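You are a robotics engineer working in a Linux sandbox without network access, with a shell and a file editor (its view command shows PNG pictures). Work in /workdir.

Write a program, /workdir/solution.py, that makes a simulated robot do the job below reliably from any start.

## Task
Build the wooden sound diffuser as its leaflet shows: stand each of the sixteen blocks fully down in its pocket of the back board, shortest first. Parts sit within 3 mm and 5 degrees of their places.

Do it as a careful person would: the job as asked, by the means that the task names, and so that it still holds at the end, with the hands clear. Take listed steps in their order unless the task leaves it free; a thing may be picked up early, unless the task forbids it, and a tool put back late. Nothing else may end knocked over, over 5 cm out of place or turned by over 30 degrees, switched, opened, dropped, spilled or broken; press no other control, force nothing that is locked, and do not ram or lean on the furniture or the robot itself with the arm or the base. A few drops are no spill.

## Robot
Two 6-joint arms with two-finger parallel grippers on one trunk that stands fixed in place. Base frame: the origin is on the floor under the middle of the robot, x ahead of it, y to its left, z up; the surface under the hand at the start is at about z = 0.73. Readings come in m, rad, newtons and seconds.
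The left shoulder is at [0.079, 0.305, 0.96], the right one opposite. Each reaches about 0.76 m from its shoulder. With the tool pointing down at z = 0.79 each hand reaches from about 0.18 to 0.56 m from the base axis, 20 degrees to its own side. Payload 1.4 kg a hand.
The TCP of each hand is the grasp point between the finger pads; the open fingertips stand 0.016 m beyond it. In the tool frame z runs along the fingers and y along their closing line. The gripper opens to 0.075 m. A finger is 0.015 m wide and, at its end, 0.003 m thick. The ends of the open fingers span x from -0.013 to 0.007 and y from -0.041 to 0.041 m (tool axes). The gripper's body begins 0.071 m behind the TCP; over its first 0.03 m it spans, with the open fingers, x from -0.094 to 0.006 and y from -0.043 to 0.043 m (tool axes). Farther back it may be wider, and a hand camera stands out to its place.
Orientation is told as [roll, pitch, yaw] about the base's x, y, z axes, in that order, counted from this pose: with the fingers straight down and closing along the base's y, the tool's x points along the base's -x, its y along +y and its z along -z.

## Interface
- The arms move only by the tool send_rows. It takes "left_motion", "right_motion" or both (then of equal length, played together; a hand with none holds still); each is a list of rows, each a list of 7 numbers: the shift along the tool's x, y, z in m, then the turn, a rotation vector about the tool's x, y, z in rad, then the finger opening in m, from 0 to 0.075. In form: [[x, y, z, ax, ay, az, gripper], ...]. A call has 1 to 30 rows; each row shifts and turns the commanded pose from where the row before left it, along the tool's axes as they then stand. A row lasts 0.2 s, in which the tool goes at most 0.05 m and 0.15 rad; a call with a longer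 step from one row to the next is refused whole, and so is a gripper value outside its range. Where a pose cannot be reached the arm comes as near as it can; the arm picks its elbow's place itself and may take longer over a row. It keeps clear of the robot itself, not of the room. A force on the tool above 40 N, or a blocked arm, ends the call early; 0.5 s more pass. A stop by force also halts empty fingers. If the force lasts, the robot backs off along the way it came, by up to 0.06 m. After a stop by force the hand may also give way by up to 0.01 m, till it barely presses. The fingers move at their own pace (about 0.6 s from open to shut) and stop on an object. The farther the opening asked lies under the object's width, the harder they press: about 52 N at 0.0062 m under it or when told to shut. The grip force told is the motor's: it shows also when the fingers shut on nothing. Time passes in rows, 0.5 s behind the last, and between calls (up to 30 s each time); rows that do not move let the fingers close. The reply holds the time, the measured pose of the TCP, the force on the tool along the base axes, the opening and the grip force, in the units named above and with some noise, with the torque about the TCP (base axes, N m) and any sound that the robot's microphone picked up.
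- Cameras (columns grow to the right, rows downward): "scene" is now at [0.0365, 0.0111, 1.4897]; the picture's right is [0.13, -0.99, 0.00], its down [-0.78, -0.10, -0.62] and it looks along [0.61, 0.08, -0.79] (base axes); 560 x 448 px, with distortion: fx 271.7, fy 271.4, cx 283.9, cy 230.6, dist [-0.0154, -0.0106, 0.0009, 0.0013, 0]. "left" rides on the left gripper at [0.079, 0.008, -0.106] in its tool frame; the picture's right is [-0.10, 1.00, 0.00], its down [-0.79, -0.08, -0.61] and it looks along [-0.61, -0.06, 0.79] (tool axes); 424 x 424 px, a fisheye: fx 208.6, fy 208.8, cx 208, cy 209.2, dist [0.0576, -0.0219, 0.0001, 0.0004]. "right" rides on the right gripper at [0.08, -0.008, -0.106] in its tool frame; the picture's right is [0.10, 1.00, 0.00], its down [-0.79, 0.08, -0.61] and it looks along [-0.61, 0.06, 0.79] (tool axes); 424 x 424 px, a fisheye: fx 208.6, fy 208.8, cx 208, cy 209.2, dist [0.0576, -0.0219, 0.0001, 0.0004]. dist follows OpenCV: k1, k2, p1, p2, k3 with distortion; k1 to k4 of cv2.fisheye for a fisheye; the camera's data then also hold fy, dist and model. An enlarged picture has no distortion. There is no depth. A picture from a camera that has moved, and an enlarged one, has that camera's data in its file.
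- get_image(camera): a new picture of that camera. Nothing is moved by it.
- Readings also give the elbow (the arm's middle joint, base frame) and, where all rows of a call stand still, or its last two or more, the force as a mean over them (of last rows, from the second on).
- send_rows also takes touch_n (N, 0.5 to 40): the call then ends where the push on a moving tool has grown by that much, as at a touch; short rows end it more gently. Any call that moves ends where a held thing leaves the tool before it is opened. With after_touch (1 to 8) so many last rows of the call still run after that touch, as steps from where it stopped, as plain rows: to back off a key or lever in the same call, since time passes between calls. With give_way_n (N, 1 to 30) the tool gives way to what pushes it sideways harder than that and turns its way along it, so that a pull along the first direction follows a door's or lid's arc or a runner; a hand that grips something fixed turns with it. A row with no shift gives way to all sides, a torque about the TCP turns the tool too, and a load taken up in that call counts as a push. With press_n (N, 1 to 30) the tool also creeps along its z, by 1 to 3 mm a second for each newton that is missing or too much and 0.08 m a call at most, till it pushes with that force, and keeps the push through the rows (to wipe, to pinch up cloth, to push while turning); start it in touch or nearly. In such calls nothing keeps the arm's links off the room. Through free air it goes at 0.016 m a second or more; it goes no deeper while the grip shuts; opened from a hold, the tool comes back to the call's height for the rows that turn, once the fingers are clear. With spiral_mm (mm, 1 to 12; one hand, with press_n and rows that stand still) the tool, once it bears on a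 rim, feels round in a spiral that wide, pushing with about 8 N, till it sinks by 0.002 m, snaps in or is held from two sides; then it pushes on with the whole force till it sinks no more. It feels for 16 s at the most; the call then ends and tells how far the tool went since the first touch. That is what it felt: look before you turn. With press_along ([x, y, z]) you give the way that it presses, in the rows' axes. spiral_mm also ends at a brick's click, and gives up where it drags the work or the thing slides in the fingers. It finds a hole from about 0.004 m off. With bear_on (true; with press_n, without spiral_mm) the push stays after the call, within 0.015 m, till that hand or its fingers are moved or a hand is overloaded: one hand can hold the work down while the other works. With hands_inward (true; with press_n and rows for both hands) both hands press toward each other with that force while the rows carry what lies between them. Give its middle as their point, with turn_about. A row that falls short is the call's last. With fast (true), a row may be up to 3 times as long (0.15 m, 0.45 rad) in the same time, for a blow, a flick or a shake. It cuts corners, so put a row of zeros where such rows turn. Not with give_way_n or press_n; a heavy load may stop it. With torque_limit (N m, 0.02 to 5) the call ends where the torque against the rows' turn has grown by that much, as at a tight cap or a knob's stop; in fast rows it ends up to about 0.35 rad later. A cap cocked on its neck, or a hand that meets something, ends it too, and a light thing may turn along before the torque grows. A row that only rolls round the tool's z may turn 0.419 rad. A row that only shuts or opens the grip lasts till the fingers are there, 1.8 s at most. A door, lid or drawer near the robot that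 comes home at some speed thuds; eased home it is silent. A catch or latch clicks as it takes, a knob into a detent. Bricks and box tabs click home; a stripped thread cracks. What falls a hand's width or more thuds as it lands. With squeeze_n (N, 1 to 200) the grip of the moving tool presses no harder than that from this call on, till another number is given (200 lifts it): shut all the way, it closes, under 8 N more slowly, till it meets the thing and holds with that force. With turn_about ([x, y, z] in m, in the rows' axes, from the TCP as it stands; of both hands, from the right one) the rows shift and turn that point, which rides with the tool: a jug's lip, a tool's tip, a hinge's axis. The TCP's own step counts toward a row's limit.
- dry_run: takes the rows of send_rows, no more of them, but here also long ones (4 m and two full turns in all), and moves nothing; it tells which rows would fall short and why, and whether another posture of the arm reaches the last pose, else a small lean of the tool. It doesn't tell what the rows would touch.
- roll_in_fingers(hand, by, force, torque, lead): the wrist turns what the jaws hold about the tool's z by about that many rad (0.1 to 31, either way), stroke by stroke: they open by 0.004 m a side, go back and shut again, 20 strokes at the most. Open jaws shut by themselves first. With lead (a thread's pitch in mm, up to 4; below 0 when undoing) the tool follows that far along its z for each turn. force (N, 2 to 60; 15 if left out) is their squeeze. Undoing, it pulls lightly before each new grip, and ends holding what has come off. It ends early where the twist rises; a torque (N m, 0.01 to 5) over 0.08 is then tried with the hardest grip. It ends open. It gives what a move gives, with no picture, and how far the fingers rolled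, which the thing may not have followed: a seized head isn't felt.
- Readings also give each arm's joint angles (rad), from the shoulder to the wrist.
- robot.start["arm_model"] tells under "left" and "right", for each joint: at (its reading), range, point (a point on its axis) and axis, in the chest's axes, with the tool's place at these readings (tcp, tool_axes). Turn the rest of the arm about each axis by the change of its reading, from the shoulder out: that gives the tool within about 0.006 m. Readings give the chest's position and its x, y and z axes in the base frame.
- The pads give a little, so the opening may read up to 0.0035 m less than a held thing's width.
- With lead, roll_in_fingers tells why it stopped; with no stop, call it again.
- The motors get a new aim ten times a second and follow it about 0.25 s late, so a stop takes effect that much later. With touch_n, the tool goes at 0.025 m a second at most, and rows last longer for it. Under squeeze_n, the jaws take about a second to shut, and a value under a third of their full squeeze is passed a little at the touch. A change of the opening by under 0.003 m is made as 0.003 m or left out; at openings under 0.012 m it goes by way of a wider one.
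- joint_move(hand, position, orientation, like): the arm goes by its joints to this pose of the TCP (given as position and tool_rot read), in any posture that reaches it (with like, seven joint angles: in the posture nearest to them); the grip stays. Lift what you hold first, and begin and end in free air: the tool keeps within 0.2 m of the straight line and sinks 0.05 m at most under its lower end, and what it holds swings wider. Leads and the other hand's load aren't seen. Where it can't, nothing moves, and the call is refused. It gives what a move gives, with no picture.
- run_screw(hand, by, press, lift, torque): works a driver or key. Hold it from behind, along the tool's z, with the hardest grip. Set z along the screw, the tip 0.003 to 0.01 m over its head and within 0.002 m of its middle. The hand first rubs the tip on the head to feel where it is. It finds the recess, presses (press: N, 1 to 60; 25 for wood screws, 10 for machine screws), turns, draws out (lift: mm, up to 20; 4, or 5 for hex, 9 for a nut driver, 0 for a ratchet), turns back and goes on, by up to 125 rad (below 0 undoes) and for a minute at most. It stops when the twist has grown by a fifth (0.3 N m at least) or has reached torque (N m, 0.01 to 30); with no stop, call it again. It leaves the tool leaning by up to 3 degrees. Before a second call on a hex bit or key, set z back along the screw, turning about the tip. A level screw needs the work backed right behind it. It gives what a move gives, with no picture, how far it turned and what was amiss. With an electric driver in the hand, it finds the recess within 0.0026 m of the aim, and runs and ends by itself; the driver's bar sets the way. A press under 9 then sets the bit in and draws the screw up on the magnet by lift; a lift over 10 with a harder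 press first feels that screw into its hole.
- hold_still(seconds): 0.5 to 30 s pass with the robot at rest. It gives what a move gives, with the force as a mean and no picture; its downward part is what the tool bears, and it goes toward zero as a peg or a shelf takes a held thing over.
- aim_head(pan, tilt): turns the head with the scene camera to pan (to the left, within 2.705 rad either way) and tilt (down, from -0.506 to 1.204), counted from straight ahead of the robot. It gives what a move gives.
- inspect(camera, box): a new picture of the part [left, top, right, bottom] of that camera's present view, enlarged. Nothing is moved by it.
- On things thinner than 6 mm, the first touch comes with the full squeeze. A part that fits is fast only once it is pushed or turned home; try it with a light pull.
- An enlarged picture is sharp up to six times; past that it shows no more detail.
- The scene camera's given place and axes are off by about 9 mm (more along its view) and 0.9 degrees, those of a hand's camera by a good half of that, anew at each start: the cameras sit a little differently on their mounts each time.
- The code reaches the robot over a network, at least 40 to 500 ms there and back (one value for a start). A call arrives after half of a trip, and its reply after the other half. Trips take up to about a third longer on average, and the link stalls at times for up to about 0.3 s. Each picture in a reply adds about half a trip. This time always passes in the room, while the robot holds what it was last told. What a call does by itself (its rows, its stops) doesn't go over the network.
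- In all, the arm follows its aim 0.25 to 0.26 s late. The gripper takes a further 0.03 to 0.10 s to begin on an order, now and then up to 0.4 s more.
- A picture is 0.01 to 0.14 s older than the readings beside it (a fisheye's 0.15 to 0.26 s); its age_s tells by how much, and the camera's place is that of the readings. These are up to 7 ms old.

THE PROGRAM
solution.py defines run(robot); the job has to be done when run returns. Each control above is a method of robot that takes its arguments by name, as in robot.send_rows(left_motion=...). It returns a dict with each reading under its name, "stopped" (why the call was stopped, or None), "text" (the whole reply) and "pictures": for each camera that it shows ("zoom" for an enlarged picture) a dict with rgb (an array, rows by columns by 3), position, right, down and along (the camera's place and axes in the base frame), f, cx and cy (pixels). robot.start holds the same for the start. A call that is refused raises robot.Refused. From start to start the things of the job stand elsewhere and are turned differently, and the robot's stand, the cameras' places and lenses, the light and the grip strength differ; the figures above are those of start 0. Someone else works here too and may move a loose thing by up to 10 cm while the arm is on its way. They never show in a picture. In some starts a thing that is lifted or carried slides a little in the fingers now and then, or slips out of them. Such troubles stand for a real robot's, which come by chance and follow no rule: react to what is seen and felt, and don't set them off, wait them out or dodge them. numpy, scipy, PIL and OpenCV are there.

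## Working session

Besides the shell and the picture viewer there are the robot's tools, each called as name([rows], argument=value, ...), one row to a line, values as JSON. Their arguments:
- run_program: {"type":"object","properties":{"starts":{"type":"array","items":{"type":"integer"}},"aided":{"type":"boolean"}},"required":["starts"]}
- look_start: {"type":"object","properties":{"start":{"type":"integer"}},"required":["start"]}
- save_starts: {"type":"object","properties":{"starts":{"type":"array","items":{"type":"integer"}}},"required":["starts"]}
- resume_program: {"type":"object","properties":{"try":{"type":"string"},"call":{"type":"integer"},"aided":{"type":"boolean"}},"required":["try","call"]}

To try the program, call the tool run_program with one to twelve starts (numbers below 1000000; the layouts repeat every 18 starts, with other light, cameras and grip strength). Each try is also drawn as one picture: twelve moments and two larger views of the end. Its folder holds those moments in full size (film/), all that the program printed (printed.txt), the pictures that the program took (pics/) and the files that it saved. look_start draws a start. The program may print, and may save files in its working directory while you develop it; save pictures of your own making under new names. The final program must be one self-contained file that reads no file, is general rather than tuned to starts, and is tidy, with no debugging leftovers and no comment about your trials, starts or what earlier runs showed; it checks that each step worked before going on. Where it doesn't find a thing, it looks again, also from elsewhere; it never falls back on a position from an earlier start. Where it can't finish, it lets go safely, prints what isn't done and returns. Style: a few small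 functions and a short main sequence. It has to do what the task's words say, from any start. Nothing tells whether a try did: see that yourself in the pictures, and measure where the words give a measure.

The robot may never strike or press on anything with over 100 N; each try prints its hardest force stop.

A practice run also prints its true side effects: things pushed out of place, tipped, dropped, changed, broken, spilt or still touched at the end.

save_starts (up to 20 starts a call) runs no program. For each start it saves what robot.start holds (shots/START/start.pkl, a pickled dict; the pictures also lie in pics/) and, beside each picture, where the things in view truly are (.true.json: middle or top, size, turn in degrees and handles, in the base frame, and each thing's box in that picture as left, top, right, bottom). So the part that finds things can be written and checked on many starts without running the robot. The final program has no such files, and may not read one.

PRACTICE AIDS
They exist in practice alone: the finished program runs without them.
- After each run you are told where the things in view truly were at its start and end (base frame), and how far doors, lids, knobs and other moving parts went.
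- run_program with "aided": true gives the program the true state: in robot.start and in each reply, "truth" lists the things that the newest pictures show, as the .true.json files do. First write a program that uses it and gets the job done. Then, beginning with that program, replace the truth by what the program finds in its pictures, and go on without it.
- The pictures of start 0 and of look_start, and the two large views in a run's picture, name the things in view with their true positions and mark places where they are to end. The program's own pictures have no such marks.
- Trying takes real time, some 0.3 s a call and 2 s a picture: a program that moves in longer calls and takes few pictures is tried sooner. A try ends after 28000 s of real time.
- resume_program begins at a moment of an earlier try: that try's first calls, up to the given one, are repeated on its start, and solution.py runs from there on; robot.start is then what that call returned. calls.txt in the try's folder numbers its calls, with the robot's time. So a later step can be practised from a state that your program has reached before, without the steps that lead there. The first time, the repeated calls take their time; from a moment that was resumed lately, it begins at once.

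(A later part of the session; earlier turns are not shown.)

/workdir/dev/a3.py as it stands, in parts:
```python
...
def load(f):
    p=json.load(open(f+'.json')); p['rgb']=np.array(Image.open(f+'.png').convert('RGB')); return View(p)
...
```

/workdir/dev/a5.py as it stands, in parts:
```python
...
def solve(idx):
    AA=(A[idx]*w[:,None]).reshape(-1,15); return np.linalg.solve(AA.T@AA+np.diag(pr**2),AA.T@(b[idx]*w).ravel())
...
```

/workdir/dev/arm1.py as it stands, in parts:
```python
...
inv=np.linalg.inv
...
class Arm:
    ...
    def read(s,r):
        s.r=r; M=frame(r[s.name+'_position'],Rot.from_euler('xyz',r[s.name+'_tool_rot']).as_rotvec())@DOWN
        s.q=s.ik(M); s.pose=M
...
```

run_program(starts=[9,10,11,12,13,14,15,16,17], aided=true)

```text
start 9: the program ran to its end; ended at 41 s after 22 calls; force stops 0; side effects: none; picture: runs/009_start9/film.png
truly, at the start (base frame, m): pale diffuser block middle [0.629, -0.182, 0.745], turned 57.0 degrees; pale diffuser block middle [0.425, 0.113, 0.745], turned -79.0 degrees; pale diffuser block middle [0.336, 0.185, 0.745], turned 86.0 degrees; pale diffuser block middle [0.638, -0.107, 0.745], turned 40.0 degrees; orange diffuser block middle [0.318, 0.121, 0.755], turned 52.0 degrees; orange diffuser block middle [0.481, -0.291, 0.755], turned 84.0 degrees; orange diffuser block middle [0.542, -0.217, 0.755], turned -128.0 degrees; orange diffuser block middle [0.614, -0.021, 0.755], turned 3.0 degrees; teal diffuser block middle [0.487, 0.112, 0.765], turned -99.0 degrees; teal diffuser block middle [0.399, -0.216, 0.765], turned -173.0 degrees; teal diffuser block middle [0.4, -0.287, 0.765], turned -49.0 degrees; teal diffuser block middle [0.618, 0.071, 0.765], turned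 -172.0 degrees; dark diffuser block middle [0.466, -0.204, 0.775], turned -102.0 degrees; dark diffuser block middle [0.535, 0.202, 0.775], turned 13.0 degrees; dark diffuser block middle [0.405, 0.193, 0.775], turned 100.0 degrees; dark diffuser block middle [0.612, -0.305, 0.775], turned 87.0 degrees
truly, at the end (base frame, m): pale diffuser block middle [0.629, -0.182, 0.745], turned 57.0 degrees; pale diffuser block middle [0.425, 0.113, 0.745], turned -79.0 degrees; pale diffuser block middle [0.336, 0.185, 0.745], turned 86.0 degrees; pale diffuser block middle [0.638, -0.107, 0.745], turned 40.0 degrees; orange diffuser block middle [0.318, 0.121, 0.755], turned 52.0 degrees; orange diffuser block middle [0.481, -0.291, 0.755], turned 84.0 degrees; orange diffuser block middle [0.542, -0.217, 0.755], turned -128.0 degrees; orange diffuser block middle [0.614, -0.021, 0.755], turned 3.0 degrees; teal diffuser block middle [0.487, 0.112, 0.765], turned -99.0 degrees; teal diffuser block middle [0.399, -0.216, 0.765], turned -173.0 degrees; teal diffuser block middle [0.4, -0.287, 0.765], turned -49.0 degrees; teal diffuser block middle [0.618, 0.071, 0.765], turned -172.0 degrees; dark diffuser block middle [0.466, -0.204, 0.775], turned -102.0 degrees; dark diffuser block middle [0.535, 0.202, 0.775], turned 13.0 degrees; dark diffuser block middle [0.405, 0.193, 0.775], turned 100.0 degrees; dark diffuser block middle [0.612, -0.305, 0.775], turned 87.0 degrees

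start 10: the program ran to its end; ended at 37 s after 22 calls; force stops 0; side effects: none; picture: runs/009_start10/film.png
truly, at the start (base frame, m): pale diffuser block middle [0.514, -0.21, 0.745], turned -87.0 degrees; pale diffuser block middle [0.596, -0.061, 0.745], turned 27.0 degrees; pale diffuser block middle [0.338, 0.194, 0.745], turned 111.0 degrees; pale diffuser block middle [0.577, -0.179, 0.745], turned -157.0 degrees; orange diffuser block middle [0.427, 0.126, 0.755], turned -160.0 degrees; orange diffuser block middle [0.421, -0.197, 0.755], turned 24.0 degrees; orange diffuser block middle [0.283, -0.313, 0.755], turned 92.0 degrees; orange diffuser block middle [0.551, -0.274, 0.755], turned -119.0 degrees; teal diffuser block middle [0.602, 0.204, 0.765], turned -88.0 degrees; teal diffuser block middle [0.284, -0.208, 0.765], turned -62.0 degrees; teal diffuser block middle [0.39, -0.328, 0.765], turned -68.0 degrees; teal diffuser block middle [0.583, 0.083, 0.765], turned -74.0 degrees; dark diffuser block middle [0.461, -0.308, 0.775], turned -84.0 degrees; dark diffuser block middle [0.423, 0.204, 0.775], turned 142.0 degrees; dark diffuser block middle [0.528, 0.183, 0.775], turned 179.0 degrees; dark diffuser block middle [0.5, 0.114, 0.775], turned 55.0 degrees
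truly, at the end (base frame, m): pale diffuser block middle [0.514, -0.21, 0.745], turned -87.0 degrees; pale diffuser block middle [0.596, -0.061, 0.745], turned 27.0 degrees; pale diffuser block middle [0.338, 0.194, 0.745], turned 111.0 degrees; pale diffuser block middle [0.577, -0.179, 0.745], turned -157.0 degrees; orange diffuser block middle [0.427, 0.126, 0.755], turned -160.0 degrees; orange diffuser block middle [0.421, -0.197, 0.755], turned 24.0 degrees; orange diffuser block middle [0.283, -0.313, 0.755], turned 92.0 degrees; orange diffuser block middle [0.551, -0.274, 0.755], turned -119.0 degrees; teal diffuser block middle [0.602, 0.204, 0.765], turned -88.0 degrees; teal diffuser block middle [0.284, -0.208, 0.765], turned -62.0 degrees; teal diffuser block middle [0.39, -0.328, 0.765], turned -68.0 degrees; teal diffuser block middle [0.583, 0.083, 0.765], turned -74.0 degrees; dark diffuser block middle [0.461, -0.308, 0.775], turned -84.0 degrees; dark diffuser block middle [0.423, 0.204, 0.775], turned 142.0 degrees; dark diffuser block middle [0.528, 0.183, 0.775], turned 179.0 degrees; dark diffuser block middle [0.5, 0.114, 0.775], turned 55.0 degrees

start 11: the program ran to its end; ended at 37 s after 22 calls; force stops 0; side effects: none; picture: runs/009_start11/film.png
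truly, at the start (base frame, m): pale diffuser block middle [0.455, -0.196, 0.745], turned -22.0 degrees; pale diffuser block middle [0.285, 0.128, 0.745], turned 19.0 degrees; pale diffuser block middle [0.649, 0.191, 0.745], turned 162.0 degrees; pale diffuser block middle [0.579, -0.158, 0.745], turned -167.0 degrees; orange diffuser block middle [0.578, -0.063, 0.755], turned 163.0 degrees; orange diffuser block middle [0.536, -0.271, 0.755], turned -72.0 degrees; orange diffuser block middle [0.322, -0.315, 0.755], turned 55.0 degrees; orange diffuser block middle [0.34, 0.194, 0.755], turned 87.0 degrees; teal diffuser block middle [0.403, 0.209, 0.765], turned 109.0 degrees; teal diffuser block middle [0.285, -0.235, 0.765], turned -80.0 degrees; teal diffuser block middle [0.459, -0.271, 0.765], turned 32.0 degrees; teal diffuser block middle [0.578, 0.076, 0.765], turned -53.0 degrees; dark diffuser block middle [0.576, -0.337, 0.775], turned -6.0 degrees; dark diffuser block middle [0.493, 0.198, 0.775], turned -61.0 degrees; dark diffuser block middle [0.371, 0.123, 0.775], turned -92.0 degrees; dark diffuser block middle [0.478, 0.122, 0.775], turned -167.0 degrees
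truly, at the end (base frame, m): pale diffuser block middle [0.455, -0.196, 0.745], turned -22.0 degrees; pale diffuser block middle [0.285, 0.128, 0.745], turned 19.0 degrees; pale diffuser block middle [0.649, 0.191, 0.745], turned 162.0 degrees; pale diffuser block middle [0.579, -0.158, 0.745], turned -167.0 degrees; orange diffuser block middle [0.578, -0.063, 0.755], turned 163.0 degrees; orange diffuser block middle [0.536, -0.271, 0.755], turned -72.0 degrees; orange diffuser block middle [0.322, -0.315, 0.755], turned 55.0 degrees; orange diffuser block middle [0.34, 0.194, 0.755], turned 87.0 degrees; teal diffuser block middle [0.403, 0.209, 0.765], turned 109.0 degrees; teal diffuser block middle [0.285, -0.235, 0.765], turned -80.0 degrees; teal diffuser block middle [0.459, -0.271, 0.765], turned 32.0 degrees; teal diffuser block middle [0.578, 0.076, 0.765], turned -53.0 degrees; dark diffuser block middle [0.576, -0.337, 0.775], turned -6.0 degrees; dark diffuser block middle [0.493, 0.198, 0.775], turned -61.0 degrees; dark diffuser block middle [0.371, 0.123, 0.775], turned -92.0 degrees; dark diffuser block middle [0.478, 0.122, 0.775], turned -167.0 degrees

start 12: the program ran to its end; ended at 36 s after 22 calls; force stops 0; side effects: none; picture: runs/009_start12/film.png
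truly, at the start (base frame, m): pale diffuser block middle [0.382, -0.229, 0.745], turned 117.0 degrees; pale diffuser block middle [0.371, 0.2, 0.745], turned -88.0 degrees; pale diffuser block middle [0.243, 0.207, 0.745], turned 42.0 degrees; pale diffuser block middle [0.535, -0.146, 0.745], turned 142.0 degrees; orange diffuser block middle [0.498, 0.121, 0.755], turned -72.0 degrees; orange diffuser block middle [0.249, -0.312, 0.755], turned 46.0 degrees; orange diffuser block middle [0.522, -0.32, 0.755], turned 95.0 degrees; orange diffuser block middle [0.536, 0.02, 0.755], turned 65.0 degrees; teal diffuser block middle [0.518, 0.206, 0.765], turned 30.0 degrees; teal diffuser block middle [0.256, -0.215, 0.765], turned 102.0 degrees; teal diffuser block middle [0.399, -0.33, 0.765], turned -108.0 degrees; teal diffuser block middle [0.387, 0.139, 0.765], turned 92.0 degrees; dark diffuser block middle [0.494, -0.252, 0.775], turned -173.0 degrees; dark diffuser block middle [0.324, 0.123, 0.775], turned -103.0 degrees; dark diffuser block middle [0.228, 0.13, 0.775], turned -91.0 degrees; dark diffuser block middle [0.544, -0.052, 0.775], turned -82.0 degrees
truly, at the end (base frame, m): pale diffuser block middle [0.382, -0.229, 0.745], turned 117.0 degrees; pale diffuser block middle [0.371, 0.2, 0.745], turned -88.0 degrees; pale diffuser block middle [0.243, 0.207, 0.745], turned 42.0 degrees; pale diffuser block middle [0.535, -0.146, 0.745], turned 142.0 degrees; orange diffuser block middle [0.498, 0.121, 0.755], turned -72.0 degrees; orange diffuser block middle [0.249, -0.312, 0.755], turned 46.0 degrees; orange diffuser block middle [0.522, -0.32, 0.755], turned 95.0 degrees; orange diffuser block middle [0.536, 0.02, 0.755], turned 65.0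 degrees; teal diffuser block middle [0.518, 0.206, 0.765], turned 30.0 degrees; teal diffuser block middle [0.256, -0.215, 0.765], turned 102.0 degrees; teal diffuser block middle [0.399, -0.33, 0.765], turned -108.0 degrees; teal diffuser block middle [0.387, 0.139, 0.765], turned 92.0 degrees; dark diffuser block middle [0.494, -0.252, 0.775], turned -173.0 degrees; dark diffuser block middle [0.324, 0.123, 0.775], turned -103.0 degrees; dark diffuser block middle [0.228, 0.13, 0.775], turned -91.0 degrees; dark diffuser block middle [0.544, -0.052, 0.775], turned -82.0 degrees

start 13: the program ran to its end; ended at 39 s after 22 calls; force stops 0; side effects: none; picture: runs/009_start13/film.png
truly, at the start (base frame, m): pale diffuser block middle [0.306, -0.293, 0.745], turned 172.0 degrees; pale diffuser block middle [0.424, 0.131, 0.745], turned -91.0 degrees; pale diffuser block middle [0.361, 0.184, 0.745], turned 167.0 degrees; pale diffuser block middle [0.591, 0.17, 0.745], turned -163.0 degrees; orange diffuser block middle [0.522, 0.156, 0.755], turned -29.0 degrees; orange diffuser block middle [0.61, -0.336, 0.755], turned -90.0 degrees; orange diffuser block middle [0.505, -0.304, 0.755], turned -14.0 degrees; orange diffuser block middle [0.592, -0.007, 0.755], turned -90.0 degrees; teal diffuser block middle [0.432, 0.199, 0.765], turned 21.0 degrees; teal diffuser block middle [0.585, -0.075, 0.765], turned 164.0 degrees; teal diffuser block middle [0.562, -0.161, 0.765], turned -102.0 degrees; teal diffuser block middle [0.586, 0.083, 0.765], turned -66.0 degrees; dark diffuser block middle [0.377, -0.207, 0.775], turned 116.0 degrees; dark diffuser block middle [0.287, 0.118, 0.775], turned 155.0 degrees; dark diffuser block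 middle [0.356, 0.113, 0.775], turned -86.0 degrees; dark diffuser block middle [0.491, -0.209, 0.775], turned -91.0 degrees
truly, at the end (base frame, m): pale diffuser block middle [0.306, -0.293, 0.745], turned 172.0 degrees; pale diffuser block middle [0.424, 0.131, 0.745], turned -91.0 degrees; pale diffuser block middle [0.361, 0.184, 0.745], turned 167.0 degrees; pale diffuser block middle [0.591, 0.17, 0.745], turned -163.0 degrees; orange diffuser block middle [0.522, 0.156, 0.755], turned -29.0 degrees; orange diffuser block middle [0.61, -0.336, 0.755], turned -90.0 degrees; orange diffuser block middle [0.505, -0.304, 0.755], turned -14.0 degrees; orange diffuser block middle [0.592, -0.007, 0.755], turned -90.0 degrees; teal diffuser block middle [0.432, 0.199, 0.765], turned 21.0 degrees; teal diffuser block middle [0.585, -0.075, 0.765], turned 164.0 degrees; teal diffuser block middle [0.562, -0.161, 0.765], turned -102.0 degrees; teal diffuser block middle [0.586, 0.083, 0.765], turned -66.0 degrees; dark diffuser block middle [0.377, -0.207, 0.775], turned 116.0 degrees; dark diffuser block middle [0.287, 0.118, 0.775], turned 155.0 degrees; dark diffuser block middle [0.356, 0.113, 0.775], turned -86.0 degrees; dark diffuser block middle [0.491, -0.209, 0.775], turned -91.0 degrees

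start 14: the program ran to its end; ended at 42 s after 22 calls; force stops 0; side effects: none; picture: runs/009_start14/film.png
truly, at the start (base frame, m): pale diffuser block middle [0.384, -0.2, 0.745], turned -86.0 degrees; pale diffuser block middle [0.268, 0.197, 0.745], turned 70.0 degrees; pale diffuser block middle [0.311, 0.112, 0.745], turned -109.0 degrees; pale diffuser block middle [0.456, -0.2, 0.745], turned 118.0 degrees; orange diffuser block middle [0.51, 0.18, 0.755], turned -62.0 degrees; orange diffuser block middle [0.432, -0.314, 0.755], turned 0.0 degrees; orange diffuser block middle [0.305, -0.362, 0.755], turned 46.0 degrees; orange diffuser block middle [0.491, 0.114, 0.755], turned -176.0 degrees; teal diffuser block middle [0.617, 0.214, 0.765], turned 8.0 degrees; teal diffuser block middle [0.574, -0.295, 0.765], turned 113.0 degrees; teal diffuser block middle [0.306, -0.224, 0.765], turned -162.0 degrees; teal diffuser block middle [0.583, -0.015, 0.765], turned 77.0 degrees; dark diffuser block middle [0.5, -0.286, 0.775], turned -4.0 degrees; dark diffuser block middle [0.425, 0.201, 0.775], turned -146.0 degrees; dark diffuser block middle [0.407, 0.116, 0.775], turned 169.0 degrees; dark diffuser block middle [0.557, -0.222, 0.775], turned 61.0 degrees
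truly, at the end (base frame, m): pale diffuser block middle [0.384, -0.2, 0.745], turned -86.0 degrees; pale diffuser block middle [0.268, 0.197, 0.745], turned 70.0 degrees; pale diffuser block middle [0.311, 0.112, 0.745], turned -109.0 degrees; pale diffuser block middle [0.456, -0.2, 0.745], turned 118.0 degrees; orange diffuser block middle [0.51, 0.18, 0.755], turned -62.0 degrees; orange diffuser block middle [0.432, -0.314, 0.755], turned 0.0 degrees; orange diffuser block middle [0.305, -0.362, 0.755], turned 46.0 degrees; orange diffuser block middle [0.491, 0.114, 0.755], turned -176.0 degrees; teal diffuser block middle [0.617, 0.214, 0.765], turned 8.0 degrees; teal diffuser block middle [0.574, -0.295, 0.765], turned 113.0 degrees; teal diffuser block middle [0.306, -0.224, 0.765], turned -162.0 degrees; teal diffuser block middle [0.583, -0.015, 0.765], turned 77.0 degrees; dark diffuser block middle [0.5, -0.286, 0.775], turned -4.0 degrees; dark diffuser block middle [0.425, 0.201, 0.775], turned -146.0 degrees; dark diffuser block middle [0.407, 0.116, 0.775], turned 169.0 degrees; dark diffuser block middle [0.557, -0.222, 0.775], turned 61.0 degrees

start 15: the program ran to its end; ended at 42 s after 22 calls; force stops 0; side effects: none; picture: runs/009_start15/film.png
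truly, at the start (base frame, m): pale diffuser block middle [0.352, -0.144, 0.745], turned -82.0 degrees; pale diffuser block middle [0.359, 0.25, 0.745], turned -34.0 degrees; pale diffuser block middle [0.284, 0.226, 0.745], turned 117.0 degrees; pale diffuser block middle [0.233, -0.171, 0.745], turned 3.0 degrees; orange diffuser block middle [0.49, 0.244, 0.755], turned 33.0 degrees; orange diffuser block middle [0.386, -0.233, 0.755], turned 136.0 degrees; orange diffuser block middle [0.189, -0.258, 0.755], turned -10.0 degrees; orange diffuser block middle [0.473, 0.004, 0.755], turned 140.0 degrees; teal diffuser block middle [0.412, 0.169, 0.765], turned -30.0 degrees; teal diffuser block middle [0.491, -0.108, 0.765], turned 155.0 degrees; teal diffuser block middle [0.29, -0.227, 0.765], turned 87.0 degrees; teal diffuser block middle [0.491, 0.126, 0.765], turned 155.0 degrees; dark diffuser block middle [0.48, -0.188, 0.775], turned 49.0 degrees; dark diffuser block middle [0.333, 0.156, 0.775], turned 133.0 degrees; dark diffuser block middle [0.197, 0.182, 0.775], turned -25.0 degrees; dark diffuser block middle [0.482, -0.276, 0.775], turned 142.0 degrees
truly, at the end (base frame, m): pale diffuser block middle [0.352, -0.144, 0.745], turned -82.0 degrees; pale diffuser block middle [0.359, 0.25, 0.745], turned -34.0 degrees; pale diffuser block middle [0.284, 0.226, 0.745], turned 117.0 degrees; pale diffuser block middle [0.233, -0.171, 0.745], turned 3.0 degrees; orange diffuser block middle [0.49, 0.244, 0.755], turned 33.0 degrees; orange diffuser block middle [0.386, -0.233, 0.755], turned 136.0 degrees; orange diffuser block middle [0.189, -0.258, 0.755], turned -10.0 degrees; orange diffuser block middle [0.473, 0.004, 0.755], turned 140.0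 degrees; teal diffuser block middle [0.412, 0.169, 0.765], turned -30.0 degrees; teal diffuser block middle [0.491, -0.108, 0.765], turned 155.0 degrees; teal diffuser block middle [0.29, -0.227, 0.765], turned 87.0 degrees; teal diffuser block middle [0.491, 0.126, 0.765], turned 155.0 degrees; dark diffuser block middle [0.48, -0.188, 0.775], turned 49.0 degrees; dark diffuser block middle [0.333, 0.156, 0.775], turned 133.0 degrees; dark diffuser block middle [0.197, 0.182, 0.775], turned -25.0 degrees; dark diffuser block middle [0.482, -0.276, 0.775], turned 142.0 degrees

start 16: the program ran to its end; ended at 34 s after 22 calls; force stops 0; side effects: none; picture: runs/009_start16/film.png
truly, at the start (base frame, m): pale diffuser block middle [0.455, -0.312, 0.745], turned -179.0 degrees; pale diffuser block middle [0.557, 0.12, 0.745], turned 87.0 degrees; pale diffuser block middle [0.507, 0.204, 0.745], turned -145.0 degrees; pale diffuser block middle [0.638, -0.133, 0.745], turned -63.0 degrees; orange diffuser block middle [0.347, 0.121, 0.755], turned 176.0 degrees; orange diffuser block middle [0.56, -0.252, 0.755], turned -89.0 degrees; orange diffuser block middle [0.376, -0.224, 0.755], turned -119.0 degrees; orange diffuser block middle [0.621, -0.035, 0.755], turned -114.0 degrees; teal diffuser block middle [0.623, 0.123, 0.765], turned 19.0 degrees; teal diffuser block middle [0.496, -0.215, 0.765], turned -13.0 degrees; teal diffuser block middle [0.38, -0.313, 0.765], turned -127.0 degrees; teal diffuser block middle [0.413, 0.204, 0.765], turned 159.0 degrees; dark diffuser block middle [0.577, -0.316, 0.775], turned -37.0 degrees; dark diffuser block middle [0.486, 0.129, 0.775], turned 144.0 degrees; dark diffuser block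 middle [0.41, 0.127, 0.775], turned -72.0 degrees; dark diffuser block middle [0.705, -0.325, 0.775], turned -23.0 degrees
truly, at the end (base frame, m): pale diffuser block middle [0.455, -0.312, 0.745], turned -179.0 degrees; pale diffuser block middle [0.557, 0.12, 0.745], turned 87.0 degrees; pale diffuser block middle [0.507, 0.204, 0.745], turned -145.0 degrees; pale diffuser block middle [0.638, -0.133, 0.745], turned -63.0 degrees; orange diffuser block middle [0.347, 0.121, 0.755], turned 176.0 degrees; orange diffuser block middle [0.56, -0.252, 0.755], turned -89.0 degrees; orange diffuser block middle [0.376, -0.224, 0.755], turned -119.0 degrees; orange diffuser block middle [0.621, -0.035, 0.755], turned -114.0 degrees; teal diffuser block middle [0.623, 0.123, 0.765], turned 19.0 degrees; teal diffuser block middle [0.496, -0.215, 0.765], turned -13.0 degrees; teal diffuser block middle [0.38, -0.313, 0.765], turned -127.0 degrees; teal diffuser block middle [0.413, 0.204, 0.765], turned 159.0 degrees; dark diffuser block middle [0.577, -0.316, 0.775], turned -37.0 degrees; dark diffuser block middle [0.486, 0.129, 0.775], turned 144.0 degrees; dark diffuser block middle [0.41, 0.127, 0.775], turned -72.0 degrees; dark diffuser block middle [0.705, -0.325, 0.775], turned -23.0 degrees

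start 17: the program ran to its end; ended at 37 s after 22 calls; force stops 0; side effects: none; picture: runs/009_start17/film.png
truly, at the start (base frame, m): pale diffuser block middle [0.409, -0.206, 0.745], turned -84.0 degrees; pale diffuser block middle [0.329, 0.153, 0.745], turned -179.0 degrees; pale diffuser block middle [0.199, 0.214, 0.745], turned 0.0 degrees; pale diffuser block middle [0.49, -0.33, 0.745], turned 74.0 degrees; orange diffuser block middle [0.483, 0.036, 0.755], turned -155.0 degrees; orange diffuser block middle [0.255, -0.321, 0.755], turned 63.0 degrees; orange diffuser block middle [0.491, -0.26, 0.755], turned -137.0 degrees; orange diffuser block middle [0.493, 0.143, 0.755], turned 96.0 degrees; teal diffuser block middle [0.397, 0.13, 0.765], turned -98.0 degrees; teal diffuser block middle [0.356, -0.294, 0.765], turned 34.0 degrees; teal diffuser block middle [0.26, -0.235, 0.765], turned -5.0 degrees; teal diffuser block middle [0.456, 0.204, 0.765], turned -7.0 degrees; dark diffuser block middle [0.338, -0.216, 0.775], turned -96.0 degrees; dark diffuser block middle [0.483, -0.092, 0.775], turned 120.0 degrees; dark diffuser block middle [0.259, 0.134, 0.775], turned 170.0 degrees; dark diffuser block middle [0.483, -0.163, 0.775], turned -65.0 degrees
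truly, at the end (base frame, m): pale diffuser block middle [0.409, -0.206, 0.745], turned -84.0 degrees; pale diffuser block middle [0.329, 0.153, 0.745], turned -179.0 degrees; pale diffuser block middle [0.199, 0.214, 0.745], turned 0.0 degrees; pale diffuser block middle [0.49, -0.33, 0.745], turned 74.0 degrees; orange diffuser block middle [0.483, 0.036, 0.755], turned -155.0 degrees; orange diffuser block middle [0.255, -0.321, 0.755], turned 63.0 degrees; orange diffuser block middle [0.491, -0.26, 0.755], turned -137.0 degrees; orange diffuser block middle [0.493, 0.143, 0.755], turned 96.0 degrees; teal diffuser block middle [0.397, 0.13, 0.765], turned -98.0 degrees; teal diffuser block middle [0.356, -0.294, 0.765], turned 34.0 degrees; teal diffuser block middle [0.26, -0.235, 0.765], turned -5.0 degrees; teal diffuser block middle [0.456, 0.204, 0.765], turned -7.0 degrees; dark diffuser block middle [0.338, -0.216, 0.775], turned -96.0 degrees; dark diffuser block middle [0.483, -0.092, 0.775], turned 120.0 degrees; dark diffuser block middle [0.259, 0.134, 0.775], turned 170.0 degrees; dark diffuser block middle [0.483, -0.163, 0.775], turned -65.0 degrees
```

```bash
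cd /workdir
python3 - <<'E'
import pickle,glob,cv2,numpy as np
ims=[]
for s in range(18):
    L=pickle.load(open(glob.glob(f'runs/00[89]_start{s}/log.pkl')[0],'rb'))
    ims.append(cv2.resize(L[4][2]['rgb'][...,::-1],(400,318),interpolation=cv2.INTER_AREA))
ims+= [ims[0]*0]*2
cv2.imwrite('dev/m0.png',np.vstack([np.hstack(ims[i:i+5]) for i in range(0,20,5)]))
E
```

```text
(no output)
```

View /workdir/dev/m0.png

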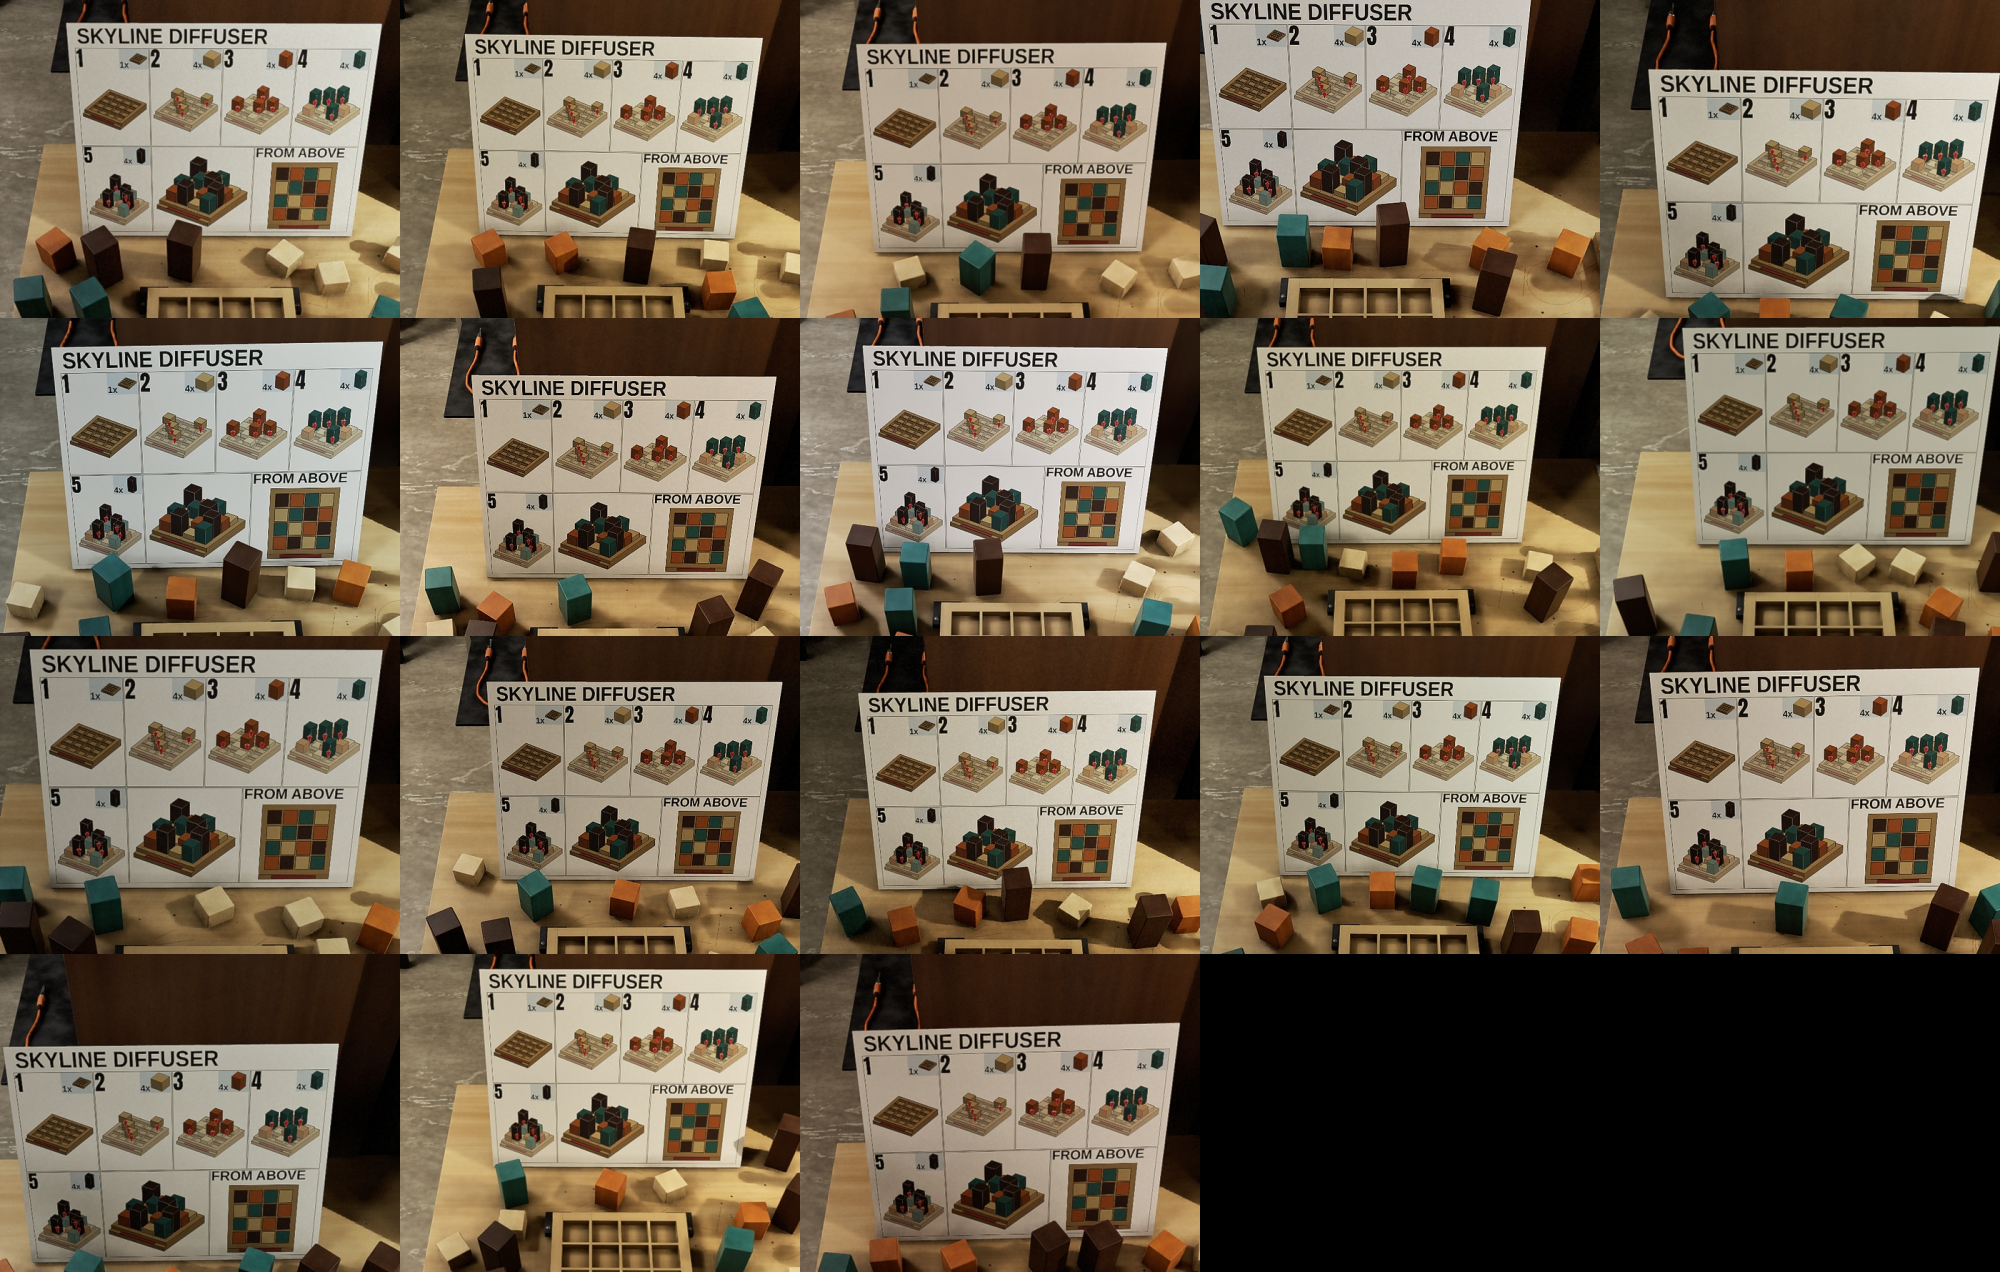

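```bash
mkdir -p /workdir/src && cd /workdir && cat > src/a_geom.py <<'E'
"""Builds the skyline diffuser: sixteen blocks, shortest first, into the pockets that the leaflet shows."""
import itertools
from collections import namedtuple

import cv2
import numpy as np
from numpy.linalg import inv, norm
from scipy.optimize import linear_sum_assignment
from scipy.spatial.transform import Rotation

NAMES = ("pale", "orange", "teal", "dark")
HEIGHTS = (0.03, 0.05, 0.07, 0.09)
WIDTH, PITCH, POCKET, BOARD_HALF, POCKET_DEPTH = 0.04, 0.045, 0.041, 0.104, 0.012
TABLE, RIM = 0.73, 0.754


# ---------------------------------------------------------------- geometry

def frame(shift=(0, 0, 0), turn=(0, 0, 0)):
    """Poses (4 x 4, broadcast) from shifts and rotation vectors."""
    shift, turn = np.broadcast_arrays(np.array(shift, float), np.array(turn, float))
    pose = np.tile(np.eye(4), shift.shape[:-1] + (1, 1))
    pose[..., :3, :3] = Rotation.from_rotvec(turn.reshape(-1, 3).copy()).as_matrix().reshape(shift.shape + (3,))
    pose[..., :3, 3] = shift
    return pose


def twist(pose):
    return np.r_[pose[:3, 3], Rotation.from_matrix(pose[:3, :3]).as_rotvec()]


def apply(pose, points):
    """Every pose applied to every point."""
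    moved = points.reshape(-1, 3) @ np.swapaxes(pose[..., :3, :3], -1, -2) + pose[..., None, :3, 3]
    return moved.reshape(pose.shape[:-2] + points.shape)


def grid(*axes):
    return np.stack(np.meshgrid(*axes, indexing="ij"), -1).reshape(-1, len(axes))


def yawed(angles):
    return frame(turn=np.multiply.outer(angles, (0, 0, 1)))


def square(centre, half):
    corners = np.array([(-1, -1, 0), (1, -1, 0), (1, 1, 0), (-1, 1, 0)]) * half + centre
    return np.stack([corners, np.roll(corners, -1, 0)], 1)


def pieces(edges, count):
    """Cuts each edge into short pieces."""
    t = ((np.arange(count)[:, None] + (0.15, 0.85)) / count)[..., None]
    return (edges[:, None, None, 0] * (1 - t) + edges[:, None, None, 1] * t).reshape(-1, 2, 3)


Box = namedtuple("Box", "pose half")
CORNERS = grid((-1, 1), (-1, 1), (-1, 1))
CUBE_EDGES = np.array([(a, b) for a, b in itertools.combinations(CORNERS, 2) if (a != b).sum() == 1])
DOWN = frame(turn=(0, np.pi, 0))
QUARTERS = yawed(np.arange(4) * np.pi / 2)
POCKETS = grid(np.linspace(1.5, -1.5, 4) * PITCH, np.linspace(1.5, -1.5, 4) * PITCH, [0])
RIM_EDGES = np.concatenate([pieces(square(centre, POCKET / 2), 3) for centre in POCKETS]
                           + [pieces(square(0, BOARD_HALF), 12)])
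RIM_SIGNS = np.r_[np.ones(192), np.zeros(48)]
ROBOT_PLATE = Box(frame((-0.045, 0, 0.693)), np.array((0.2, 0.4, 0.2)))


def half_of(kind):
    return np.array((WIDTH, WIDTH, HEIGHTS[kind])) / 2
E
cat > src/b_view.py <<'E'


# ---------------------------------------------------------------- pictures

class View:
    """An enlarged picture with its camera's pose."""

    def __init__(self, picture):
        self.rgb = cv2.GaussianBlur(picture["rgb"].astype(np.float32), (0, 0), 0.7)
        root = np.sqrt(self.rgb + 10)
        self.tone = 3 * root - 2 * root.mean(2, keepdims=True)
        self.focal, self.centre = picture["f"], np.array((picture["cx"], picture["cy"]))
        axes = Rotation.from_matrix(np.column_stack([picture[key] for key in ("right", "down", "along")]))
        self.pose = frame(picture["position"], axes.as_rotvec())

    def pixels(self, points):
        seen = apply(inv(self.pose), points)
        return self.centre + self.focal * seen[..., :2] / np.maximum(seen[..., 2:], 0.01)

    def sample(self, image, pixels):
        spots = pixels.reshape(-1, 2).astype(np.float32)
        padded = np.resize(spots, (len(spots) // 512 + 1, 512, 2))
        values = cv2.remap(image, padded, None, cv2.INTER_LINEAR, borderMode=cv2.BORDER_CONSTANT)
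        return values.reshape(-1, *image.shape[2:])[:len(spots)].reshape(pixels.shape[:-1] + image.shape[2:])

    def shows(self, points, boxes=()):
        """Which points lie in the picture and behind none of the boxes."""
        pixels = self.pixels(points)
        shown = ((pixels > 3) & (pixels < np.array(self.rgb.shape[1::-1]) - 4)).all(-1)
        for box in boxes:
            back = inv(box.pose)
            eye = apply(back, self.pose[:3, 3])
            ray = apply(back, points) - eye + 1e-9
            one, other = (-box.half - eye) / ray, (box.half - eye) / ray
            enters, leaves = np.minimum(one, other).max(-1), np.maximum(one, other).min(-1)
            shown &= (enters > leaves) | (enters > 1) | (leaves < 0)
        return shown

    def scale(self, point):
        """Pixels to a metre at that point."""
        return self.focal / norm(point - self.pose[:3, 3])

    def scan(self, edges, poses, blur, weights=1.0):
        """How well the picture's edges run along the model's, for each of many poses."""
        gx, gy = (cv2.Sobel(self.tone, -1, *order, scale=0.125) for order in ((1, 0), (0, 1)))
        field = np.dstack([(gx * gx - gy * gy).sum(2), (2 * gx * gy).sum(2)])
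        field /= (gx * gx + gy * gy).sum(2, keepdims=True) + 0.15
        field = cv2.GaussianBlur(field, (0, 0), blur * self.scale(poses[:, :3, 3].mean(0)))
        scores = []
        for part in np.array_split(poses, len(poses) * len(edges) // 200000 + 1):
            ends = self.pixels(apply(part, edges))
            along = (ends[:, :, 1] - ends[:, :, 0]) @ (1, 1j) + 1e-6
            scores.append(-(self.sample(field, ends.mean(2)) @ (1, 1j) * along.conj() / along).real)
        return (np.concatenate(scores) * weights).mean(1)

    def measure(self, edges, signs, reach):
        """The normal of each piece of edge, the nearest edge in the picture and its strength."""
        ends = self.pixels(edges)
        along = ends[:, 1] - ends[:, 0]
        normal = along[:, ::-1] * (-1, 1) / (norm(along, axis=1, keepdims=True) + 1e-9)
        steps = np.arange(-int(reach) - 3, int(reach) + 4)
        line = ends[:, None, 0] + np.linspace(0, 1, 7)[:, None] * along[:, None]
        profile = self.sample(self.tone, line[:, :, None] + steps[:, None] * normal[:, None, None]).mean(1)
        slope = profile[:, 2:] - profile[:, :-2]
        strength = norm(slope, axis=2) * np.where(slope.sum(2) * signs[:, None] >= 0, 1, 0.1)
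        before, middle, after, steps = strength[:, :-2], strength[:, 1:-1], strength[:, 2:], steps[2:-2]
        merit = ((middle >= before) & (middle > after)) * np.minimum(middle, 1.5 + 0.2 * middle)
        best = np.arange(len(edges)), (merit * np.exp(-1.4 * (steps / reach) ** 2)).argmax(1)
        bend = np.minimum(before + after - 2 * middle, -1e-6)
        offset = steps[best[1]] + np.clip(0.5 * (before - after) / bend, -0.5, 0.5)[best]
        return normal, ends.mean(1) + offset[:, None] * normal, merit[best]

    def fit(self, edges, pose, slack, reach, signs=0):
        """Draws the model's edges onto the picture's. Gives its pose and which of the pieces agree."""
        if not len(edges):
            return pose, np.zeros(0, bool)
        guess, middles, prior = pose, edges.mean(1), np.diag(1 / np.square(slack))
        for span in np.geomspace(max(reach * self.scale(apply(pose, middles.mean(0))), 2), 2, 5):
            normal, target, strength = self.measure(apply(pose, edges), signs + np.zeros(len(edges)), span)
            for _ in range(3):
                to_camera = inv(self.pose) @ pose
                seen = apply(to_camera, middles)
                miss = ((target - self.pixels(apply(pose, middles))) * normal).sum(1)
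                rate = np.c_[normal, -(normal * seen[:, :2]).sum(1) / seen[:, 2]] * self.focal / seen[:, 2:]
                rate = rate @ to_camera[:3, :3]
                rate = np.c_[rate, np.cross(middles, rate)]
                weight = np.minimum(strength, 1) ** 2 / ((span / 4) ** 2 + miss ** 2 / 2)
                step = np.linalg.solve(rate.T * weight @ rate + prior,
                                       rate.T @ (weight * miss) + prior @ twist(inv(pose) @ guess))
                pose = pose @ frame(step[:3], step[3:])
        return pose, (abs(miss) < 0.8 + 0.0003 * self.focal / seen[:, 2]) & (strength > 0.35)

    def register(self, edges, signs, slack, reach):
        """Corrects the camera's pose by edges whose place is known. Gives which of them agree."""
        pose, agree = self.fit(apply(inv(self.pose), edges), self.pose, slack, reach, signs)
        self.pose = self.pose @ inv(pose) @ self.pose
        return agree

    def locate(self, edges, poses, slack, reach, signs=0, boxes=()):
        """The pose in which a model fits best, from a coarse set of poses, and its share of agreeing edges."""
        fits = []
        for pose in poses[np.argsort(-self.scan(edges, poses, reach / 3))[:6]]:
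            shown = self.shows(apply(pose, edges), boxes).all(1)
            pose, agree = self.fit(edges[shown], pose, slack, reach, (signs + np.zeros(len(edges)))[shown])
            fits.append((pose, agree.sum() / max(len(agree), len(edges) / 2)))
        return max(fits, key=lambda fit: fit[1])


def placings(xs, ys, z, yaws):
    return (frame(grid(xs, ys, [z]))[:, None] @ yawed(yaws)).reshape(-1, 4, 4)
E
cat > dev/h.py <<'E'
import sys,glob,pickle,time,numpy as np,cv2
np.set_printoptions(precision=3,suppress=True,linewidth=200)
exec(''.join(open(f).read() for f in sorted(glob.glob('/workdir/src/[a-y]_*.py'))))
def load(s): return pickle.load(open(glob.glob(f'/workdir/runs/00[89]_start{s}/log.pkl')[0],'rb'))
def truth(s):
    import json
    T=json.load(open(f'/workdir/shots/{s}/pics/000_scene.true.json'))['things']+[t for l in load(s) for t in (l[3] or [])]
    out={}
    for t in T: out[tuple(t['centre'])]=(NAMES.index(t['name'].split()[0]),frame(t['centre'],(0,0,np.radians(t['yaw']))))
    return list(out.values())
def draw(v,items,sc=2):
    im=np.ascontiguousarray(cv2.resize((255*(v.rgb/255.)**0.7).astype(np.uint8),None,fx=sc,fy=sc,interpolation=cv2.INTER_CUBIC))
    for P,col in items:
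        for a,b in (v.pixels(P)+0.5)*sc-0.5: cv2.line(im,tuple(int(x) for x in a*16),tuple(int(x) for x in b*16),col,1,cv2.LINE_AA,4)
    return im[...,::-1]
def sheet(name,ims,cols):
    ims=list(ims); ims+=[ims[0]*0]*(-len(ims)%cols)
    cv2.imwrite(f'/workdir/dev/{name}.png',np.vstack([np.hstack(ims[i:i+cols]) for i in range(0,len(ims),cols)]))
def deg(t): return np.r_[t[:3]*1e3,np.degrees(t[3:])]
E
cat > dev/b1.py <<'E'
from h import *
out={}
for s in range(18):
    L=load(s); v=View(L[1][2]); t0=time.time()
    B,sc=v.locate(RIM_EDGES,placings(np.arange(.26,.6,.009),np.arange(-.2,.15,.009),RIM,np.radians(np.arange(-45,45,4))),(.01,.01,.02,.02,.02,.1),.01,RIM_SIGNS)
    t1=time.time()
    # true camera from truth blocks
    T=truth(s); E=np.concatenate([apply(M,pieces(CUBE_EDGES*(half_of(k)-.0004),3)) for k,M in T])
    boxes=[Box(M,half_of(k)-.001) for k,M in T]+[ROBOT_PLATE]
    C0=v.pose.copy(); best=None
    for d in grid([-.012,0,.012],[-.012,0,.012],[0]):
        v.pose=frame(d)@C0; ok=v.shows(E,boxes).all(1); a=v.register(E[ok],0,[.01]*3+[.02]*3,.012)
        if best is None or a.mean()>best[0]: best=(a.mean(),v.pose)
    v.pose=best[1]; X=v.pose@inv(C0)
    ok=v.shows(apply(X@B,RIM_EDGES),boxes).all(1); Bt,a=v.fit(RIM_EDGES[ok],X@B,(.01,.01,.02,.02,.02,.1),.004,RIM_SIGNS[ok])
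    Bl,a=v.fit(RIM_EDGES[ok],frame([*Bt[:2,3],RIM],(0,0,twist(Bt)[5])),(.01,.01,1e-6,1e-6,1e-6,.1),.004,RIM_SIGNS[ok])
    out[s]=(X,Bl)
    print(s,len(T),'%.2f %.1fs'%(sc,t1-t0),deg(twist(B)).round(1),'true %.2f'%best[0],deg(twist(Bt)).round(1),'cam',deg(twist(inv(C0)@v.pose)).round(1))
pickle.dump(out,open('truecam.pkl','wb'))
E
cd dev && python3 b1.py
```

```text
0 16 1.00 1.7s [413.4 -53.4 779.2   0.   -0.1  -0.2] true 0.86 [421.1 -47.2 755.8   0.2   0.1   0.1] cam [-2.8  3.5 24.  -0.2 -0.3 -0.2]
1 16 1.00 1.6s [420.5 -45.8 764.4   0.    0.   -0.7] true 0.86 [421.5 -47.1 755.2  -0.1   0.1  -0. ] cam [ 3.9  3.9  8.3 -0.1 -0.2 -0.7]
2 16 1.00 1.7s [424.8 -41.6 741.5  -0.2   0.6   0.2] true 0.89 [421.2 -47.  755.6  -0.    0.1   0. ] cam [  7.9   3.5 -14.6   0.6  -0.1   0.2]
3 16 1.00 1.4s [472.7  17.3 754.8   0.5   0.2   0.2] true 0.91 [471.5   2.9 754.9  -0.    0.1  -0. ] cam [ 4.7  1.9 -0.9  0.1  0.7 -0.1]
4 16 1.00 2.0s [341.5 -49.5 747.6   0.5  -0.4  -0.2] true 0.85 [321.5 -47.4 754.4  -0.    0.1  -0. ] cam [ -8.    7.6 -15.2  -0.4   0.3  -0.5]
5 16 1.00 2.0s [434.1 -53.7 742.7  -0.8  -0.4   0.3] true 0.93 [421.8 -47.  754.8  -0.1  -0.   -0.1] cam [ -0.4  -2.9 -16.8  -0.4  -0.4   0.7]
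6 16 1.00 2.1s [382.7 -37.2 759.2   0.1   0.3   0.4] true 0.94 [371.6 -47.1 754.2  -0.    0.1   0. ] cam [ 5.8 15.2 -1.8  0.2  0.3  0.2]
7 16 1.00 1.9s [430.5 -44.8 762.1   0.5  -0.4  -0.1] true 0.90 [420.8 -47.  756.    0.2   0.2   0.1] cam [-1.   3.2  0.7 -0.6  0.2 -0.3]
8 16 1.00 1.7s [436.1 -30.6 770.4   0.4  -0.7   0.6] true 0.89 [421.5 -47.1 755.2   0.2   0.1   0.1] cam [10.   8.   6.  -0.9  0.5  0.3]
9 16 1.00 1.4s [462.8 -53.  762.7  -0.5   0.1  -0.6] true 0.87 [471.5 -47.4 755.3  -0.   -0.1  -0. ] cam [ 5.5 -0.1 10.4  0.2 -0.8 -0.2]
10 16 1.00 1.7s [428.5 -35.8 757.    0.4  -0.    0.5] true 0.85 [421.3 -47.2 755.2   0.    0.2   0. ] cam [ 3.1  3.9 -1.6 -0.2  0.6  0.2]
11 16 1.00 1.8s [417.2 -50.2 757.1  -0.3   0.3   0. ] true 0.90 [421.5 -47.5 755.2   0.    0.2   0. ] cam [ 2.3 -1.2  3.5  0.1 -0.3  0.2]
12 16 0.98 1.6s [380.3 -45.6 763.5  -0.3  -0.7  -0.3] true 0.91 [371.9 -46.9 754.3  -0.2  -0.   -0.1] cam [ 4.5  1.6  4.3 -0.8 -0.2 -0.1]
13 16 1.00 1.7s [417.7 -40.2 759.9   0.   -0.1  -0.4] true 0.89 [421.4 -47.5 755.    0.1  -0.1   0.1] cam [11.8 -0.4  5.9 -0.  -0.4 -0.4]
14 16 1.00 1.4s [408.2 -48.3 758.6  -0.6   0.8   0.5] true 0.89 [421.4 -47.2 755.    0.2  -0.    0.1] cam [ 6.2  2.4  8.9  0.9 -0.5  0.7]
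15 16 1.00 1.4s [293.2   8.4 766.6   0.1   0.6   0.9] true 0.88 [321.5   2.8 754.2   0.1   0.1   0.1] cam [ 2.8 -9.2 24.1  0.6  0.4  0.7]
16 16 1.00 1.6s [470.6 -55.8 765.9  -0.2   0.1  -0.3] true 0.87 [471.2 -47.2 755.8  -0.    0.2   0.1] cam [-3.5  4.   8.6 -0.1 -0.4 -0.2]
17 16 0.99 1.7s [316.5 -50.3 779.2  -1.2  -0.2   0.6] true 0.87 [321.1 -47.6 754.9   0.1   0.2   0. ] cam [11.2  3.4 23.3 -0.4 -0.8  1.2]
```

```bash
cd /workdir && sed -i 's/TABLE, RIM = 0.73, 0.754/TABLE, RIM = 0.73, 0.755/; s/frame((-0.045, 0, 0.693)), np.array((0.2, 0.4, 0.2))/frame((-0.038, 0, 0.66)), np.array((0.2, 0.4, 0.2))/' src/a_geom.py && cat > dev/b2.py <<'E'
from h import *
from scipy.optimize import least_squares
TC=pickle.load(open('truecam.pkl','rb')); ims=[]
for s in (0,5,7,9,10,14,16):
    L=load(s); v=View(L[4][2]); v.pose=TC[s][0]@v.pose
    m=(v.rgb.min(2)>0.72*v.rgb.max(2))&(v.rgb.mean(2)>0.7*np.percentile(v.rgb.min(2),90))
    n,lab,st,_=cv2.connectedComponentsWithStats(cv2.morphologyEx(m.astype(np.uint8),cv2.MORPH_CLOSE,np.ones((3,3))))
    yx=np.argwhere(lab==1+st[1:,4].argmax())[:,::-1]
    c=np.array([yx[(yx@d).argmax()] for d in ((-1,-1),(1,-1),(1,1),(-1,1))])
    def model(p): return frame((p[0],p[1],TABLE),(0,0,p[2]))@frame(turn=(0,p[3],0))
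    def res(p): return (v.pixels(apply(model(p),np.array([(0,p[4]/2,p[5]),(0,-p[4]/2,p[5]),(0,-p[4]/2,0),(0,p[4]/2,0)])))-c).ravel()
    r=least_squares(res,[.65,0,0,.3,.35,.25]); print(s,r.x,np.degrees(r.x[3]),abs(r.fun).max().round(1),TC[s][1][:2,3])
    if s in(9,10):
        P=apply(model(r.x),grid([0],np.arange(.19,-.19,-.0005),np.arange(.28,-.01,-.0005))).reshape(760,-1,3).transpose(1,0,2)
        ims.append(v.sample(v.rgb,v.pixels(P))[...,::-1])
sheet('z',ims,2)
E
cd dev && python3 b2.py
```

```text
0 [ 0.648 -0.047 -0.009  0.531  0.425  0.3  ] 30.451883687123846 1.3 [ 0.422 -0.047]
5 [ 0.646 -0.05   0.009  0.534  0.425  0.3  ] 30.586324722999397 1.0 [ 0.422 -0.047]
7 [ 0.651 -0.047 -0.013  0.498  0.421  0.297] 28.55340376432633 4.0 [ 0.422 -0.047]
9 [ 0.602 -0.029  0.105  0.732  0.543  0.355] 41.96274990978534 44.6 [ 0.472 -0.047]
10 [ 0.657 -0.045 -0.031  0.521  0.427  0.294] 29.859618879419294 5.6 [ 0.422 -0.047]
14 [ 0.661 -0.045 -0.026  0.516  0.429  0.292] 29.564036022023387 4.8 [ 0.422 -0.047]
16 [ 0.696 -0.048  0.     0.521  0.424  0.301] 29.83707311087685 0.2 [ 0.472 -0.047][ WARN:0@0.749] global loadsave.cpp:1063 imwrite_ Unsupported depth image for selected encoder is fallbacked to CV_8U.
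```

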